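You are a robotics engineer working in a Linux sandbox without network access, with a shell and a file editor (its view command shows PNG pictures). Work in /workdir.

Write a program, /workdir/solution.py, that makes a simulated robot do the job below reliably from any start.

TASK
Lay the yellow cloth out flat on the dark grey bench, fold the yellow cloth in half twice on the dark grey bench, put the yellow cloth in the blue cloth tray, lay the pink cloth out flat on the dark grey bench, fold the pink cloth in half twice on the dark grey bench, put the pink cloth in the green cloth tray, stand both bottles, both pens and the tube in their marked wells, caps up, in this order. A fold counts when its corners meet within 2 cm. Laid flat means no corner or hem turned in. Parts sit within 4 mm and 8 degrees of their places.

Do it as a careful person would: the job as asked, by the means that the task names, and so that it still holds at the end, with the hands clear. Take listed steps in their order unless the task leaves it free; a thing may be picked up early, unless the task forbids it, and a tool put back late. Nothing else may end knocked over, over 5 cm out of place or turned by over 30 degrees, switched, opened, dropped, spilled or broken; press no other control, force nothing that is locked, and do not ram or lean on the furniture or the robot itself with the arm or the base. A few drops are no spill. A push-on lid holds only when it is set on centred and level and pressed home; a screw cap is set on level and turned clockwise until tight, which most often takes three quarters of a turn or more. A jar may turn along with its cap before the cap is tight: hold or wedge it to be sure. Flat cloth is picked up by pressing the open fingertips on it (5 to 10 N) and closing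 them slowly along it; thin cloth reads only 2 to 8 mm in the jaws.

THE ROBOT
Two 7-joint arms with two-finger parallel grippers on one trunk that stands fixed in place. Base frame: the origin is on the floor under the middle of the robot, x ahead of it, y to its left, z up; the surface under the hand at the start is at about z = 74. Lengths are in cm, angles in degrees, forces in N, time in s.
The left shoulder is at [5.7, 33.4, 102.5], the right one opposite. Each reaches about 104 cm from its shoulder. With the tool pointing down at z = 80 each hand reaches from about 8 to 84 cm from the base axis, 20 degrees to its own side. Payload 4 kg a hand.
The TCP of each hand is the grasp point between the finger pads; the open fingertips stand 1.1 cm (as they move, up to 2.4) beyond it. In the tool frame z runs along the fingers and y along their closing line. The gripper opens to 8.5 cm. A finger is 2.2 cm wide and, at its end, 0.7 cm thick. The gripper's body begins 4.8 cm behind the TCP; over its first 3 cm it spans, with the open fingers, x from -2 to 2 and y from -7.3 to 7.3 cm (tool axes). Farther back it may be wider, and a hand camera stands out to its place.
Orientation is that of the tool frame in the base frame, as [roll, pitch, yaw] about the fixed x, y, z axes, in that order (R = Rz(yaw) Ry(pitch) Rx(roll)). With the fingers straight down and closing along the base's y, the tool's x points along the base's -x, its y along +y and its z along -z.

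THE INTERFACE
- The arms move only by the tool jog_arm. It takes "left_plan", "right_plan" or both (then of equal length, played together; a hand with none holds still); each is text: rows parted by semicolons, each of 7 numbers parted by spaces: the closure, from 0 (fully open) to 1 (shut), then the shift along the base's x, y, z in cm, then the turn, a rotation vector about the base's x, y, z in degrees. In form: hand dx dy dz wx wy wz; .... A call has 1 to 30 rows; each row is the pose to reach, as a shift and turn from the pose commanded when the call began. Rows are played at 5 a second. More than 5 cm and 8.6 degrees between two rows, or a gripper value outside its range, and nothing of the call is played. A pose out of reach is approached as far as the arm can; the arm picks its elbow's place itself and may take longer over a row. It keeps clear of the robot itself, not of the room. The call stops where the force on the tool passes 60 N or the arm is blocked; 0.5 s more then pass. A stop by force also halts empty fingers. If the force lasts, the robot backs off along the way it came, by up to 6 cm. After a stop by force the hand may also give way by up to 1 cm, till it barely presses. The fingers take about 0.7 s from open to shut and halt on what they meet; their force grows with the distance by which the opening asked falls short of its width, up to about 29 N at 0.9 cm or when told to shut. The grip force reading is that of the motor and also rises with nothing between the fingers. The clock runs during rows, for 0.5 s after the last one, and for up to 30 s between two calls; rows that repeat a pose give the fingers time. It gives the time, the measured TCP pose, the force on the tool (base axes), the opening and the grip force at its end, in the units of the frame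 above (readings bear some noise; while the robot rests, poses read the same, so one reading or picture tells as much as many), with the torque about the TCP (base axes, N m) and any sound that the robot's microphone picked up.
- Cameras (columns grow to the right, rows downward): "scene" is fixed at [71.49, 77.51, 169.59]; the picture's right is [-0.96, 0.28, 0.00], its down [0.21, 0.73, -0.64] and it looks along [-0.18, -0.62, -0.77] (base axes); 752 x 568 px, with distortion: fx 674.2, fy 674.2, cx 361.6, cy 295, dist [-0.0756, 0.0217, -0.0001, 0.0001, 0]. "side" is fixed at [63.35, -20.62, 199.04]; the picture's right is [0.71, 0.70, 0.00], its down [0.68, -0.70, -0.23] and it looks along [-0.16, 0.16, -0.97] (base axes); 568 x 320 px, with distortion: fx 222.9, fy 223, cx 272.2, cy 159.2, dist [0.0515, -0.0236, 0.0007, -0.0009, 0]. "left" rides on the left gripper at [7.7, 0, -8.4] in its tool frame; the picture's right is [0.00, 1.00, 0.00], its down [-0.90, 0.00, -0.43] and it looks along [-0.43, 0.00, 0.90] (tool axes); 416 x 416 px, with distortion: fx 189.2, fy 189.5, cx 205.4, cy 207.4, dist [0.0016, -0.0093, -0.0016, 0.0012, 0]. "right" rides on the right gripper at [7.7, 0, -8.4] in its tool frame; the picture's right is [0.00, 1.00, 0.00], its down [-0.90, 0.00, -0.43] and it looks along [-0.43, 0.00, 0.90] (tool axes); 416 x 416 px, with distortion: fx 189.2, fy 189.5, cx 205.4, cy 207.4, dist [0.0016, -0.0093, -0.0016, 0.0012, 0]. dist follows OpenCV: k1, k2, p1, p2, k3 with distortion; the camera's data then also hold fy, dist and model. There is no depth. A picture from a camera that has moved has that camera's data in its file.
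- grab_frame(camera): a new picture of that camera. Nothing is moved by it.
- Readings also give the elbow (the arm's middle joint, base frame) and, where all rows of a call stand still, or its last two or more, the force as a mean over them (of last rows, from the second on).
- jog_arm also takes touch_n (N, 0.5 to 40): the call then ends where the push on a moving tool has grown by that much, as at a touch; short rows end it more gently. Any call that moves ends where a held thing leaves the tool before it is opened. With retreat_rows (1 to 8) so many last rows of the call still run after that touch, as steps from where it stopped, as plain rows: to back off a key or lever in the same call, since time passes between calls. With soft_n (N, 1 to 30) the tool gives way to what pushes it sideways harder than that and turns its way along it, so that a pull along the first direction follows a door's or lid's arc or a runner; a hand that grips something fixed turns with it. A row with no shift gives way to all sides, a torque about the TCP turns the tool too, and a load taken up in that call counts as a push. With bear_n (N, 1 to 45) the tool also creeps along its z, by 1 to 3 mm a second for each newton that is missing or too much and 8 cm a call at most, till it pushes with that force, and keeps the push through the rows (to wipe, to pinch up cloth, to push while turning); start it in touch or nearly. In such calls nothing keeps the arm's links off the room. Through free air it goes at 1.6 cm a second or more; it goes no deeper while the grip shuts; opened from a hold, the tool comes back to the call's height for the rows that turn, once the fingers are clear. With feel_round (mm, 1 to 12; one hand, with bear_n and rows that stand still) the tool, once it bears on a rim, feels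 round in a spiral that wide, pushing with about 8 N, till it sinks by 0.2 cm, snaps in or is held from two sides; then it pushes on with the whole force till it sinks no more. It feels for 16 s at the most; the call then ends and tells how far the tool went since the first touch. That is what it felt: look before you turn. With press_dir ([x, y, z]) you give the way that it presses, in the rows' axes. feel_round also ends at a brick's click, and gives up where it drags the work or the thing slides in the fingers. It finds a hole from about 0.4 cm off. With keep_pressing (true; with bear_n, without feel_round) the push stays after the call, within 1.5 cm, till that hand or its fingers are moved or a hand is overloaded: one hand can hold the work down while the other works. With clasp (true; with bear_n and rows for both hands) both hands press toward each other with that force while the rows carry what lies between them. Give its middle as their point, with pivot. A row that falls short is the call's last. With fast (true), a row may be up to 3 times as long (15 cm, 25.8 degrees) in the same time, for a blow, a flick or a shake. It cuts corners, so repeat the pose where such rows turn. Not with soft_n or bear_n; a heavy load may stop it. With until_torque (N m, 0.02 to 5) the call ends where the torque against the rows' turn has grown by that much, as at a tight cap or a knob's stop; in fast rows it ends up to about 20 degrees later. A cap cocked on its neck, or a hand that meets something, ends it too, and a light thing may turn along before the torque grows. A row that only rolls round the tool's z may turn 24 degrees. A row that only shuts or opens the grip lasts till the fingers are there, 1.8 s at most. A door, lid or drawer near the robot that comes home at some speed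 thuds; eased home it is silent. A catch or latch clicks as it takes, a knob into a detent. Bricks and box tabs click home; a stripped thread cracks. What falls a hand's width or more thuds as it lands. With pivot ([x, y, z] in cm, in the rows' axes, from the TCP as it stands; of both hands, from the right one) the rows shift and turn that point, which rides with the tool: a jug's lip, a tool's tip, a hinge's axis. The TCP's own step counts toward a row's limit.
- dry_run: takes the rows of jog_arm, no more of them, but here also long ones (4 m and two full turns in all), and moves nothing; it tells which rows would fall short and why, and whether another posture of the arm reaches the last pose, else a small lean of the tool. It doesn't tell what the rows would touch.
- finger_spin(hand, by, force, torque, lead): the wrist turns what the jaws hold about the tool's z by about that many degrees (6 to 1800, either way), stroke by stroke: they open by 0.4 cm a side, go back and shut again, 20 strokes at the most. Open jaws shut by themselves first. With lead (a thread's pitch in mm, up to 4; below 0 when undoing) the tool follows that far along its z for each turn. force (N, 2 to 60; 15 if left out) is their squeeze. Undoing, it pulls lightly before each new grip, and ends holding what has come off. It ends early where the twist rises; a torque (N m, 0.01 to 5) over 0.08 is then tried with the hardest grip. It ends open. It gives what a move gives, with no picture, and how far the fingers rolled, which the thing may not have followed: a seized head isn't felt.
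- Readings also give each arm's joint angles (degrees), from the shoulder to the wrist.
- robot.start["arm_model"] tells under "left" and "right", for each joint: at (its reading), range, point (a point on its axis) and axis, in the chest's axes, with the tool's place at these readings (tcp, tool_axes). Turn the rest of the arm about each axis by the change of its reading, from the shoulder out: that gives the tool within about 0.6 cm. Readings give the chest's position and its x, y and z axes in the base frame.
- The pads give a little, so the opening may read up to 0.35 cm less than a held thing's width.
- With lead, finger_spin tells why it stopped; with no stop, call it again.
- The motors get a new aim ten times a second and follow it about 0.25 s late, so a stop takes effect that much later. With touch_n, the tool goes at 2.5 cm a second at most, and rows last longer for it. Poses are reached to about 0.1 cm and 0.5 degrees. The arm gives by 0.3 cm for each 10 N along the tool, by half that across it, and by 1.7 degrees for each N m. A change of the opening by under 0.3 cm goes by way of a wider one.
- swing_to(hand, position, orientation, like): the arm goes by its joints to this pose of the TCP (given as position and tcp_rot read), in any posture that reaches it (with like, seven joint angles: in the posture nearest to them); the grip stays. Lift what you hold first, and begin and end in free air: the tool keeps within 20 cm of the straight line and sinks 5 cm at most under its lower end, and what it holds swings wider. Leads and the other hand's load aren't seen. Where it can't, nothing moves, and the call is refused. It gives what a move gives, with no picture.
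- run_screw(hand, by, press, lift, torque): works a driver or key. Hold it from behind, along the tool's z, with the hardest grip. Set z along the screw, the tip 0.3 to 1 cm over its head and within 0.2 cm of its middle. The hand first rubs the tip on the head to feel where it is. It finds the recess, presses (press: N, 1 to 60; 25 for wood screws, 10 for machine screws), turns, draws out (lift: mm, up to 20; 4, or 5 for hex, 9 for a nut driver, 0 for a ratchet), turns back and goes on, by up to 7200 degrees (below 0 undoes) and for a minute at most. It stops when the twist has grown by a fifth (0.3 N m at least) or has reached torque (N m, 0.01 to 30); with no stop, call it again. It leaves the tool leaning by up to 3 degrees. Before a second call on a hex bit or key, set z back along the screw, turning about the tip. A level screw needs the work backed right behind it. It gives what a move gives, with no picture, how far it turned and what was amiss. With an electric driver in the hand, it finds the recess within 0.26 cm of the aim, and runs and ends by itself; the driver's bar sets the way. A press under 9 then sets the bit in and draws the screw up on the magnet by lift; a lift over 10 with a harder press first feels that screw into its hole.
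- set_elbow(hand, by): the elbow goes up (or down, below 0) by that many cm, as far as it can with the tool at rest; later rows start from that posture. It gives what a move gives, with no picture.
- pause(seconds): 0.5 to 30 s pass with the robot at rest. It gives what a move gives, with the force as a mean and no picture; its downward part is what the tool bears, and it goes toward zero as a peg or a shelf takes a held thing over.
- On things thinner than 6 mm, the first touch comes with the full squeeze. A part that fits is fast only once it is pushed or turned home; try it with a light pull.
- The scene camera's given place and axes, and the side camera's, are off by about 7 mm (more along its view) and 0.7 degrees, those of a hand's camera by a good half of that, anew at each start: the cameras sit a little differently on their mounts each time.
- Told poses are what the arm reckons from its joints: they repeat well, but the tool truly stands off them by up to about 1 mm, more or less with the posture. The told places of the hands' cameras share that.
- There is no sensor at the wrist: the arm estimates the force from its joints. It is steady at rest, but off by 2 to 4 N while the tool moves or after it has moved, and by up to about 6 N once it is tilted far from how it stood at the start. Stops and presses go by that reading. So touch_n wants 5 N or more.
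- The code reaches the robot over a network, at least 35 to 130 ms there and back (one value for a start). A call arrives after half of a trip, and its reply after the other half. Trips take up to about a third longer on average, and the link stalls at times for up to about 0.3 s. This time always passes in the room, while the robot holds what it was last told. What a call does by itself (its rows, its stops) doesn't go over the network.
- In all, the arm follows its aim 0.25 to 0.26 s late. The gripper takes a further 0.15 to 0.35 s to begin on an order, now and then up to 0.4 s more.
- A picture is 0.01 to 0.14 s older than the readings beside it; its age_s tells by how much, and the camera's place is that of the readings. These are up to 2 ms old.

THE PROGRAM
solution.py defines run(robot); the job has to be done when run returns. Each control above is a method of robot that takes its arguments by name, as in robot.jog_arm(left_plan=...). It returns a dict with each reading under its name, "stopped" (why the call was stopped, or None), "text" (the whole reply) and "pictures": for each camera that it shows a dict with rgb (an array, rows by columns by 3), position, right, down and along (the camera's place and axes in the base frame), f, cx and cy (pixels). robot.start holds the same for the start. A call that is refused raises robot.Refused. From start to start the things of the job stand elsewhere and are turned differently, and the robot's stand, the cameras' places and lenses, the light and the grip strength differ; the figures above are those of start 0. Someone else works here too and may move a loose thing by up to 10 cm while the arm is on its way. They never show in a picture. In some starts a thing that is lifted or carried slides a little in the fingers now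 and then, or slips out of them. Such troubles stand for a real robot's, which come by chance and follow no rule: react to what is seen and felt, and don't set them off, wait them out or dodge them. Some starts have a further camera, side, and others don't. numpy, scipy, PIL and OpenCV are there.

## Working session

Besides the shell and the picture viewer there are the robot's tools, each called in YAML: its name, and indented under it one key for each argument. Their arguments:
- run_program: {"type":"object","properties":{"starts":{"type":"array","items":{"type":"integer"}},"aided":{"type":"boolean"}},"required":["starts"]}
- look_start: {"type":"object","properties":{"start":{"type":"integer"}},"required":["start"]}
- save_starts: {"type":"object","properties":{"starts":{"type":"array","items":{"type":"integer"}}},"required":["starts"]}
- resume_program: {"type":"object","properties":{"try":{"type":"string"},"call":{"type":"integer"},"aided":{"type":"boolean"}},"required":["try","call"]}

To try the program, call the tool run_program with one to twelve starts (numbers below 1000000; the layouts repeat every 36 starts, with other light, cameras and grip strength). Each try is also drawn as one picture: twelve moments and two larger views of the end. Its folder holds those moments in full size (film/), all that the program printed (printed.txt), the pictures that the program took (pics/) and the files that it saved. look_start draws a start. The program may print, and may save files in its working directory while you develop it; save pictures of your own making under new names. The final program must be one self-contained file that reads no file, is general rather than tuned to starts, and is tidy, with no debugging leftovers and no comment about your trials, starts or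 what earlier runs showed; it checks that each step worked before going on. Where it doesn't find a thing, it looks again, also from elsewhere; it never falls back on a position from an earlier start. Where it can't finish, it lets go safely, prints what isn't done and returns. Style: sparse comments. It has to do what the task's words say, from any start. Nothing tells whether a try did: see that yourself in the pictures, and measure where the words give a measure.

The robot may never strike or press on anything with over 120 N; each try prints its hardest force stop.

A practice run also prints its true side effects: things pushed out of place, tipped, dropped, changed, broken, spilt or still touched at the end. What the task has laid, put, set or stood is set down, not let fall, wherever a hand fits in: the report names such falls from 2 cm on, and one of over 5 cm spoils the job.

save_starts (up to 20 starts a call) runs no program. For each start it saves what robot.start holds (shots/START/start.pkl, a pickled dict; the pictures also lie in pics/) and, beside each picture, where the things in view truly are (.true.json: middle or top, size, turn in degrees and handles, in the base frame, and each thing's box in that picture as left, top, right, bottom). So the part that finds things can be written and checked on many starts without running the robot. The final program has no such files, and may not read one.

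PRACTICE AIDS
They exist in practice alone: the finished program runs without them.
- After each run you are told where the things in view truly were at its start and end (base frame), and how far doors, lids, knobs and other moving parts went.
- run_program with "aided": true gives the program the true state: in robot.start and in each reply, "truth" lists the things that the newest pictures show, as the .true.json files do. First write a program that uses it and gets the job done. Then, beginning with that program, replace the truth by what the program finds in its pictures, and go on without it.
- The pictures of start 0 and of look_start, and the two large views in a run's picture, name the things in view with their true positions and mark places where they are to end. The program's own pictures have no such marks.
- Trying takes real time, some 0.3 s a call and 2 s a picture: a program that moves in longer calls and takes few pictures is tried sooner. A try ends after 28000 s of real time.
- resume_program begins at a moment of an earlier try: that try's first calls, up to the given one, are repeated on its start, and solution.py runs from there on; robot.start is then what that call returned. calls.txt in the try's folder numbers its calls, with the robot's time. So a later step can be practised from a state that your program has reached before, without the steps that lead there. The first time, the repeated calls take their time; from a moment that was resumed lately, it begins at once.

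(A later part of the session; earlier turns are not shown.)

```bash
cd /workdir && python3 dev/r2.py 054; python3 dev/f6.py 053 054 | tail -50
```

```text
runs/054_start10 199 PARK@36 227 PARK@50 
  DONE the @50 t=117
    253 >pf+ 561 >ffW- 766F c0:0.0 c1:0.5^ c3:1.4^ c2:0.4 @101EAR caught 761F c0:0.0 c1:0.4^ c3:0.4 c2:0.1 
   @120 FOLD1/1 lean28 391(h0.8,0.2) 
   @135 FOLD2/1 382(h0.5,0.4) 
   @149 FOLD2/1 lean28 197(q1.6) NOSE@168 188(q0.9) STOWED@180 
  DONE yellow @180 t=401
    228 >pp- 506 >ff+ 633 >ffW- 765F c2:0.0 c1:0.3 c3:0.4 c0:0.0 
   @237 FOLD1/1 lean28 385(h0.2,0.7) 
   @252 FOLD2/1 380(h0.5,0.5) 
   @267 FOLD2/1 SHORT@276 lean28 SHORT@282 213(q7.5) 313(h3.5,0.4) >ff- 497 >ffW+ 379 >fp- 596 >ffW- 770F c3:0.4 c2:0.0 c0:0.1 c1:0.5 
   @366 FOLD1/1 lean28 388(h0.1,0.4) 
   @381 FOLD2/1 SHORT@382 SHORT@383 SHORT@384 lean28 198(q1.2) NOSE@407 185(q0.9) STOWED@420 
  DONE pink @420 t=977
    
  DONE alcohol @438 t=1012
    
  DONE cleaner @454 t=1037
    
  DONE flux @470 t=1064
    
  DONE oil @486 t=1094
    
  DONE swab @506 t=1125
    END@508
runs/054_start12 201 PARK@28 158 PARK@39 
  DONE the @39 t=73
    224 >pp- 373(h6.2,7.6) >ffW+ 370 >pf- 584 >ffW+ 726 >ffW- 727 >ff SHORT@123 SHORT@125W- 730F c1:0.2 c2:0.1 c0:0.5 c3:0.1 
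   @151 FOLD1/1 lean21 372(h0.5,0.6) 
   @166 FOLD2/1 369(h0.8,0.4) 
   @180 FOLD2/1 360(h0.7,0.4) 221 >pf- 355 >ff+ 284 >pp- 550 >ff+ 745F c1:0.3 c2:0.5 c0:0.1 c3:0.0 
   @291 FOLD1/1 lean21 375(h0.9,0.3) 
   @307 FOLD2/1 SHORT@308 SHORT@309 SHORT@310 END@313
runs/054_start15 198 PARK@24 171 PARK@35 
  DONE the @35 t=74
    213 >pp+ 557 >fp- 647 >ffW- 721 >ffW+ 742F c2:0.4^ c3:0.4 c1:0.4 c0:0.1 
   @109 FOLD1/1 lean28 371(h0.6,0.4) 
   @124 FOLD2/1 361(h0.6,1.6) 
   @138 FOLD2/1 lean28 198(q2.6) 193(q7.6) >fp- 325 >pp+ 352 >fp- 470 >ff+ 668 >ffW- 731 >ffW- 721 >ffW+ 743F c3:0.3 c2:0.3 c0:0.4 c1:0.1 
   @290 FOLD1/1 lean28 370(h0.2,0.3) 
   @305 FOLD2/1 365(h1.1,0.5) 
   @319 FOLD2/1 lean28 198(q2.9) 193 >fetch 269 >pf- 399 >pf+ 616 >ffW- 729 >ffW+ 725 >ffW+ 736F c1:0.0^ c2:0.6 c0:0.3 c3:0.5^ 
   @452 FOLD1/1 lean28 368(h0.6,0.4) 
   @467 FOLD2/1 SHORT@468 357(h0.4,2.0) 281 >ffW- 344 >ffW+ END@535
runs/054_start19 218 PARK@12 252 PARK@23 
  DONE the @23 t=51
    222 >pp+ 330 >fp- 392 >ff- 589 >ffW- 747F c3:0.0 c0:0.2 c2:0.1 c1:0.3^ 
   @106 FOLD1/1 lean28 375(h0.7,0.4) 
   @121 FOLD2/1 366(h0.7,1.5) 
   @135 FOLD2/1 363(h2.4,1.6) 
   @149 FOLD2/1 lean28 198(q3.5) 134 >fp- 301 >pp+ 362 >pf- 639 >ffW+ 735F c3:0.2^ c0:0.2 c2:0.3^ c1:0.4^ 
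   @254 FOLD1/1 lean28 375(h0.6,1.0) 
   @269 FOLD2/1 lean28 190(q1.0) NOSE@288 182(q0.8) STOWED@300 
  DONE yellow @300 t=699
    256 >fp+ 285 >fp- 467 >fp+ 364 >ffW- 728 >ffW+ 734F c1:0.1 c0:0.2 c2:0.6 c3:0.5^ 
   @387 FOLD1/1 lean28 376(h0.8,0.7) 
   @402 FOLD2/1 SHORT@403 SHORT@404 SHORT@405 lean28 191(q4.6) NOSE@427 175(q4.1) STOWED@439 
  DONE pink @439 t=1037
    
  DONE alcohol @457 t=1072
    
  DONE cleaner @473 t=1093
    
  DONE flux @489 t=1124
    
  DONE oil @505 t=1151
    
  DONE swab @521 t=1177
    END@523
runs/054_start22 184 PARK@36 171 PARK@47 
  DONE the @47 t=87
    256 >pp- 379 >ffW+ 752F c3:0.3 c2:0.2 c0:0.3 c1:0.1 
   @87 FOLD1/1 lean28 382(h0.2,0.4) 
   @102 FOLD2/1 lean28 195(q1.2) NOSE@121 175!(q1.3) STOWED@129 195(q1.3) NOSE@134 179(q0.6) STOWED@146 
  DONE yellow @146 t=292
    170 >fetch 261 >pp+ 302 >fp- 295 >ff- 307 >pp+ 107! 137 >fetch SHORT@248 SHORT@261 SHORT@262 END@275
runs/054_start27 203 PARK@24 199 PARK@35 184 PARK@46 
  DONE the @46 t=98
    230 >pp- 403 >pf+ 663 >ffW- 762F c3:0.2 c2:0.2 c0:0.4 c1:0.2 
   @101 FOLD1/1 lean28 386(h0.6,0.1) 
   @116 FOLD2/1 lean21 188(q0.9) NOSE@135 177(q0.3) STOWED@147 
  DONE yellow @147 t=317
    187 >fetch 274 >pf+ 574 >ffW- 755F c1:0.2 c0:0.5 c2:0.5 c3:1.5 @201EAR caught 744F c1:0.2 c0:0.5 c2:0.1 c3:2.5 @220EAR missed >ff SHORT@234 SHORT@237 SHORT@238 SHORT@239 414 >fp- 642 >ffW+ 712 >ffW+ 713 >ffW+ 732 c0:0.4 c3:1.9 c1:1.1 c2:0.4 >ffW-X 652 >ff+ 760F c0:0.3 c1:0.2^ c3:1.8^ c2:0.1 @352EAR caught 757F c0:0.3 c1:0.3^ c3:1.2^ c2:0.1 >ffW+X 674 >ffW- 772F c3:0.2 c2:0.1 c0:0.3 c1:0.2 
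   @405 FOLD1/1 lean28 386(h0.1,0.2) 
   @420 FOLD2/1 369(h0.4,0.4) 
   @434 FOLD2/1 369(h0.1,0.5) 
   @448 FOLD2/1 368(h0.0,0.6) 196 >fp 167 >pp- 249 >fp- 666 >ffW+ 680 >ffW- 755F c1:0.4 c0:0.6 c2:0.3^ c3:0.3^ 
   @576 FOLD1/1 lean28 380(h0.2,0.5) 
   @591 FOLD2/1 369(h0.1,2.5) 
   @605 FOLD2/1 369(h0.2,2.2) 
   @619 FOLD2/1 lean28 201(q3.0) 264 >ff+ END@665
runs/054_start31 223 PARK@12 135 PARK@23 
  DONE the @23 t=60
    213 >pp 448 >fp+ 618 >ffW- 726 c1:0.1^ c2:0.1^ c0:0.2 c3:2.0 @83EAR missed >ffW+X 648 >ffW- 748F c3:1.0^ c2:0.1 c0:0.1 c1:0.5 @127EAR caught 753F c3:0.7^ c2:0.2 c0:0.3 c1:0.5 
   @146 FOLD1/1 lean28 376(h0.3,0.7) 
   @161 FOLD2/1 371(h1.6,0.9) 
   @175 FOLD2/1 lean28 219(q7.1) 239 >pp- 269 >fp+ 299 >fp- 384 >ff+ 739F c0:0.4 c1:1.3^ c3:0.1 c2:0.1^ @288EAR caught 740F c0:0.5 c1:0.3 c3:0.1 c2:0.1^ 
   @309 FOLD1/1 lean28 371(h0.1,0.1) 
   @324 FOLD2/1 lean28 191(q1.0) NOSE@343 181(q0.7) STOWED@356 
  DONE yellow @356 t=842
    138 >fetch 312 >pp- 445 >pp+ 621 >ffW- 721 >ffW+ 740 >ffW+ 745F c1:1.9 c2:0.2 c0:0.2 c3:0.1 @465EAR caught 737 >ffW- 739 >ffW- 746 >ffW+ 723 >ffW-X 645 >pf+ 726 >ffW- 745F c0:0.3 c3:0.0 c1:1.8^ c2:0.3 @580EAR caught 751F c0:0.3 c3:0.1 c1:1.6^ c2:0.3 >ffW-X 655 >ffW+ 725 >ffW- 744F c0:0.3 c1:0.2 c3:0.1 c2:0.3 
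   @650 FOLD1/1 END@654
runs/054_start38 224 PARK@36 151 PARK@47 
  DONE the @47 t=93
    215 >pp+ 459 >ffW- 755F c0:0.2 c1:0.1 c3:1.4^ c2:0.1 @90EAR caught 755F c0:0.1 c1:0.3 c3:0.3^ c2:0.0 
   @109 FOLD1/1 lean28 386(h0.8,0.5) 
   @124 FOLD2/1 369(h1.1,0.1) 
   @138 FOLD2/1 373(h0.6,3.0) 
   @152 FOLD2/1 lean28 234 231 >pf+ 227 >pf- 296 >pp+ 274 >fp- 498 >ff+ 729 >ffW- 756F c2:0.5 c3:0.1^ c1:0.6^ c0:0.1 
   @304 FOLD1/1 lean28 381(h0.1,0.2) 
   @319 FOLD2/1 lean28 194(q0.8) NOSE@338 183(q0.6) STOWED@351 
  DONE yellow @351 t=768
    155 >fetch 238 >fp- 335 >fp+ 278 >pp- 513 >pf- 420 >pf+ 619 >ffW- 760F c3:0.0 c2:0.1^ c0:0.3 c1:0.6 
   @471 FOLD1/1 lean28 384(h0.4,0.6) 
   @486 FOLD2/1 SHORT@487 SHORT@496 SHORT@499 SHORT@500 SHORT@501 131(q7.9) 185(q7.3) >pf- 235! 235 >fp- 422 >fp+ 420 >fp+ 613 >ffW+ 731F c2:0.5 c3:0.3^ c1:0.1 c0:0.3 
   @620 FOLD1/1 lean28 382(h0.7,0.9) 
   @635 FOLD2/1 369(h0.7,2.6) 
   @649 FOLD2/1 END@650
runs/054_start45 194 PARK@36 163 PARK@47 
  DONE the @47 t=95
    212 >pp+ 241 >pp- 450 >ff+ 566 >ffW- 484 >fp+ 308 >pp+ 370 >fp- 595 >ff- 702 >pp 642 CROWDED@194 164 PARK@234 642 >ff- 746F c1:0.0^ c2:0.1 c0:0.7 c3:2.5^ @259EAR caught 755F c1:0.1^ c2:0.4 c0:0.7 c3:0.5^ 
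   @278 FOLD1/1 lean28 369(h0.9,1.5) 
   @293 FOLD2/1 lean28 193(q1.6) NOSE@318 178!(q1.1) 174(q1.1) 112(q6.2) >fetch 114(q5.2) >fp- 117(q6.4) >fetch 182 >pf- 302 >pf+ 322 >fp- 349 >fp+ 378 >fp- 387 >pf+ 637 >ffW- 748F c1:0.6^ c2:0.0 c0:0.4^ c3:0.0 
   @520 FOLD1/1 lean28 379(h0.5,0.6) 
   @535 FOLD2/1 365(h0.8,1.6) 
   @549 FOLD2/1 lean28 SHORT@565 194(q2.3) 194(q2.3) END@599
runs/054_start53 210 PARK@24 219 PARK@35 
  DONE the @35 t=69
    225 >pf+ 291 >pf- 553 >pf- 448 >fp- 459 >pf+ 594 >ffW- 744F c0:0.2 c1:0.1^ c3:2.3^ c2:0.4 @158EAR caught 739F c0:0.2 c1:0.3^ c3:1.2^ c2:0.3 @177EAR missed >ffW-X 579 >ffW+ 745F c3:0.6 c2:0.3 c0:0.3^ c1:0.4 
   @220 FOLD1/1 lean28 374(h1.1,0.5) 
   @235 FOLD2/1 lean21 189(q1.1) NOSE@254 181(q0.9) STOWED@266 
  DONE yellow @266 t=620
    225 >pp- 552 >ffW+ 726 >ffW- 732 >ffW- 746F c3:0.0 c2:0.3 c0:0.1 c1:0.8^ 
   @342 FOLD1/1 lean28 378(h0.2,0.6) 
   @357 FOLD2/1 362(h0.7,1.0) 201 >fp+ 277 >pp- 482 >ffW+ 665 >ffW- 682 >ffW- 749F c0:0.1 c3:0.0 c1:0.5^ c2:0.5 
   @484 FOLD1/1 lean28 379(h2.7,0.1) 
   @499 FOLD2/1 SHORT@500 SHORT@501 SHORT@502 366(h2.8,0.9) 
   @519 FOLD2/1 368(h2.7,1.4) 
   @533 FOLD2/1 lean21 193(q2.9) NOSE@552 176(q1.1) STOWED@564 
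  DONE pink @564 t=1318
    
  DONE alcohol @582 t=1353
    
  DONE cleaner @598 t=1376
    
  DONE flux @614 t=1408
    
  DONE oil @635 t=1444
    END@689
runs/054_start6 203 PARK@24 127 PARK@35 
  DONE the @35 t=78
    227 >pp+ 505 >fp- 576 >fp+ 624 >ff- 701 >ffW+ 735F c1:0.2^ c2:0.3 c0:0.1 c3:0.0 
   @124 FOLD1/1 lean28 372(h0.7,0.9) 
   @139 FOLD2/1 361(h0.6,0.8) 320 >fp- 469 >ffW+ 728 c0:0.0 c3:1.4 c1:0.4 c2:0.0 @207EAR missed >ffW+X 649 >ffW- 699 >ffW+ 724 >ffW- 735F c2:0.0 c3:0.8^ c1:0.3^ c0:0.3 
   @284 FOLD1/1 lean28 375(h0.3,0.3) 
   @299 FOLD2/1 364(h0.2,0.6) 
   @313 FOLD2/1 lean28 SHORT@328 189(q1.3) NOSE@333 178(q0.7) STOWED@345 
  DONE yellow @345 t=784
    128 >fetch 163 >pf- 374 >ff SHORT@375 SHORT@377- 635 >ffW+ 726F c0:0.2 c3:0.3 c1:0.0 c2:0.2 
   @419 FOLD1/1 lean28 372(h0.6,0.3) 
   @434 FOLD2/1 366(h0.8,0.1) 
   @448 FOLD2/1 365(h1.0,0.2) 
   @462 FOLD2/1 362(h1.0,0.1) 281 >fp+ 590 >ffW- 739F c0:0.0 c3:0.3^ c1:0.3 c2:0.1 
   @537 FOLD1/1 lean28 380(h0.4,0.2) 
   @552 FOLD2/1 373(h0.4,0.4) 
   @566 FOLD2/1 371(h0.4,0.2) 
   @580 FOLD2/1 369(h0.5,0.1) 185 >pp- 506 >fp+ 573 >fp END@640
runs/054_start8 233 PARK@36 159 PARK@47 
  DONE the @47 t=96
    210 CROWDED@50 159 PARK@86 212 >pp- 307 >fp+ 231 >pp- 316 >ff+ 513 >ffW- 750F c1:0.1 c0:0.3 c2:0.3^ c3:0.1 
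   @175 FOLD1/1 lean28 380(h0.4,0.4) 
   @190 FOLD2/1 lean28 196(q1.3) NOSE@210 63!(q1.2) STOWED@218 192(q1.2) NOSE@223 180(q0.7) STOWED@236 
  DONE yellow @236 t=512
    159 >fetch 237 >fp- 419 >fp+ 574 >ffW- 748F c2:0.3 c1:0.5 c3:0.3 c0:0.2 
   @308 FOLD1/1 lean28 381(h0.5,0.5) 
   @323 FOLD2/1 SHORT@333 lean28 SHORT@338 SHORT@339 202(q2.0) NOSE@345 177(q1.1) STOWED@357 
  DONE pink @357 t=788
    
  DONE alcohol @375 t=822
    
  DONE cleaner @391 t=848
    
  DONE flux @407 t=875
    
  DONE oil @423 t=904
    
  DONE swab @439 t=930
    END@441
053_start0   #192  try 1 q 3.5 far 3     | ears 1:0.6/1.0 3:0.4/0.7 | f1 gaps 0.4 0.2 1b+ z0.1 3T- z0.9
053_start13  #102  try 1 q 2.8 far 3 ACC | ears 1:0.3/0.3 3:0.4/0.2 | f1 gaps 0.4 0.8 1b+ z0.1 3T- z0.6
053_start17  #100  try 1 q 1.3 far 2 ACC | ears 1:-0.0/0.0 3:0.4/0.0 | f1 gaps 0.8 0.4 1b- z0.1 3T+ z0.3
053_start17  #267  try 1 q 6.4 far 3     | ears 1:-0.1/0.0 3:0.4/0.2 | f1 gaps 1.1 1.3 1T+ z0.1 3b- z0.1
053_start17  #374  try 1 q 3.6 far 1     | ears 1:0.1/0.2 3:0.6/0.0 | f1 gaps 0.5 1.1 1b+ z0.1 3T- z0.1
053_start21  #322  try 1 q 6.7 far 1     | ears 1:0.1/0.0 3:0.1/0.0 | f1 gaps 0.3 0.7 1b+ z0.5 3T- z0.1
053_start24  #338  try 1 q 1.4 far 2 ACC | ears 1:0.1/0.0 3:0.2/0.6 | f1 gaps 0.3 0.6 1T+ z0.2 3b- z0.1
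053_start28  #128  try 1 q 1.0 far 2 ACC | ears 1:0.3/0.4 3:0.1/0.4 | f1 gaps 0.2 0.2 1T+ z0.7 3b- z0.1
053_start28  #326  try 1 q 5.9 far 1     | ears 1:-0.0/0.0 3:-0.2/0.0 | f1 gaps 0.4 0.1 1b- z0.1 3T+ z0.3
053_start3   #173  try 1 q 5.6 far 1     | ears 1:0.1/0.1 3:0.3/0.6 | f1 gaps 0.5 0.3 1b- z0.1 3T+ z0.7
053_start35  #93   try 1 q 1.9 far 1 ACC | ears 1:0.3/0.5 3:0.4/0.2 | f1 gaps 0.4 0.2 1T- z0.7 3b+ z0.1
053_start35  #204  try 1 q 8.6 far 3     | ears 1:0.4/0.0 3:-0.3/0.1 | f1 gaps 0.6 0.4 1T+ z0.5 3b- z0.1
053_start35  #370  try 1 q 1.3 far 3 ACC | ears 1:0.2/0.4 3:0.6/1.1 | f1 gaps 0.6 0.3 1b+ z0.1 3T- z1.4
053_start4   #114  try 1 q 1.2 far 2 ACC | ears 1:0.6/1.2 3:0.1/0.0 | f1 gaps 0.6 0.2 1T+ z1.6 3b- z0.1
053_start4   #261  try 1 q 1.2 far 0 ACC | ears 1:-0.0/0.0 3:0.3/0.3 | f1 gaps 0.1 0.3 1T+ z0.3 3b- z0.1
053_start7   #190  try 1 q 1.5 far 3 ACC | ears 1:0.1/0.0 3:-0.1/0.1 | f1 gaps 0.5 0.2 1b+ z0.2 3T- z0.4
053_start7   #312  try 1 q 1.1 far 3 ACC | ears 1:0.1/0.0 3:0.5/0.0 | f1 gaps 0.4 0.3 1b+ z0.1 3T- z0.2
054_start10  #149  try 2 q 1.6 far 1 ACC | ears 1:0.4/0.5 3:0.4/0.1 | f1 gaps 0.8 0.2 1T- z0.8 3b+ z0.1
054_start10  #267  try 2 q 7.5 far 1     | ears 1:0.3/0.0 3:0.4/0.3 | f1 gaps 0.7 0.2 1T- z0.3 3b+ z0.1
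054_start10  #381  try 1 q 1.2 far 2 ACC | ears 1:0.5/0.0 3:0.4/0.1 | f1 gaps 0.1 0.4 1b- z0.5 3T+ z0.5
054_start15  #138  try 2 q 2.6 far 1     | ears 1:0.4/0.0 3:0.4/0.2 | f1 gaps 0.4 0.6 1T+ z0.3 3b- z0.1
054_start15  #319  try 2 q 2.9 far 0     | ears 1:0.1/0.0 3:0.3/0.0 | f1 gaps 0.2 0.3 1T- z0.2 3b+ z0.1
054_start19  #149  try 3 q 3.5 far 0     | ears 1:0.3/0.5 3:0.0/0.1 | f1 gaps 0.4 0.7 1b- z0.1 3T+ z0.5
054_start19  #269  try 1 q 1.0 far 2 ACC | ears 1:0.4/1.4 3:0.2/0.5 | f1 gaps 1.0 0.6 1b- z0.1 3T+ z0.9
054_start19  #402  try 1 q 4.6 far 1 ACC | ears 1:0.1/0.2 3:0.5/1.0 | f1 gaps 0.7 0.8 1T+ z0.4 3b- z0.1
054_start22  #102  try 1 q 1.2 far 2 ACC | ears 1:0.1/0.0 3:0.3/0.0 | f1 gaps 0.2 0.4 1b- z0.1 3T+ z0.3
054_start27  #116  try 1 q 0.9 far 1 ACC | ears 1:0.2/0.0 3:0.2/0.0 | f1 gaps 0.6 0.1 1T- z0.3 3b+ z0.1
054_start27  #619  try 3 q 3.0 far 2     | ears 1:0.4/0.0 3:0.3/1.1 | f1 gaps 0.5 0.2 1b+ z0.1 3T- z1.4
054_start31  #175  try 2 q 7.1 far 0     | ears 1:0.5/0.0 3:0.7/1.1 | f1 gaps 0.3 0.7 1T- z0.3 3T+ z0.1
054_start31  #324  try 1 q 1.0 far 2 ACC | ears 1:0.3/0.3 3:0.1/0.0 | f1 gaps 0.1 0.1 1b- z0.1 3T+ z0.2
054_start38  #152  try 3 q 8.8 far 2     | ears 1:0.3/0.2 3:0.3/0.5 | f1 gaps 0.8 0.5 1T- z0.1 3T+ z0.9
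054_start38  #319  try 1 q 0.8 far 0 ACC | ears 1:0.6/0.7 3:0.1/0.4 | f1 gaps 0.2 0.1 1T+ z0.9 3b- z0.1
054_start45  #293  try 1 q 1.6 far 3 ACC | ears 1:0.1/0.5 3:0.5/0.7 | f1 gaps 0.9 1.5 1b+ z0.1 3T- z1.3
054_start45  #549  try 2 q 2.3 far 3     | ears 1:0.6/1.5 3:0.0/0.3 | f1 gaps 0.5 0.6 1b+ z0.1 3T- z0.7
054_start53  #235  try 1 q 1.1 far 2 ACC | ears 1:0.4/0.0 3:0.6/0.0 | f1 gaps 1.1 0.5 1b- z0.3 3T+ z0.3
054_start53  #533  try 3 q 2.9 far 3 ACC | ears 1:0.5/0.8 3:0.0/0.2 | f1 gaps 2.7 0.1 1b+ z0.1 3T- z0.4
054_start6   #313  try 2 q 1.3 far 0 ACC | ears 1:0.3/0.4 3:0.8/1.0 | f1 gaps 0.3 0.3 1T+ z0.8 3b- z0.1
054_start8   #190  try 1 q 1.3 far 3 ACC | ears 1:0.1/0.1 3:0.1/0.0 | f1 gaps 0.4 0.4 1b+ z0.1 3T- z0.2
054_start8   #323  try 1 q 2.0 far 0 ACC | ears 1:0.5/0.0 3:0.3/0.0 | f1 gaps 0.5 0.5 1T- z0.1 3T+ z0.2
```

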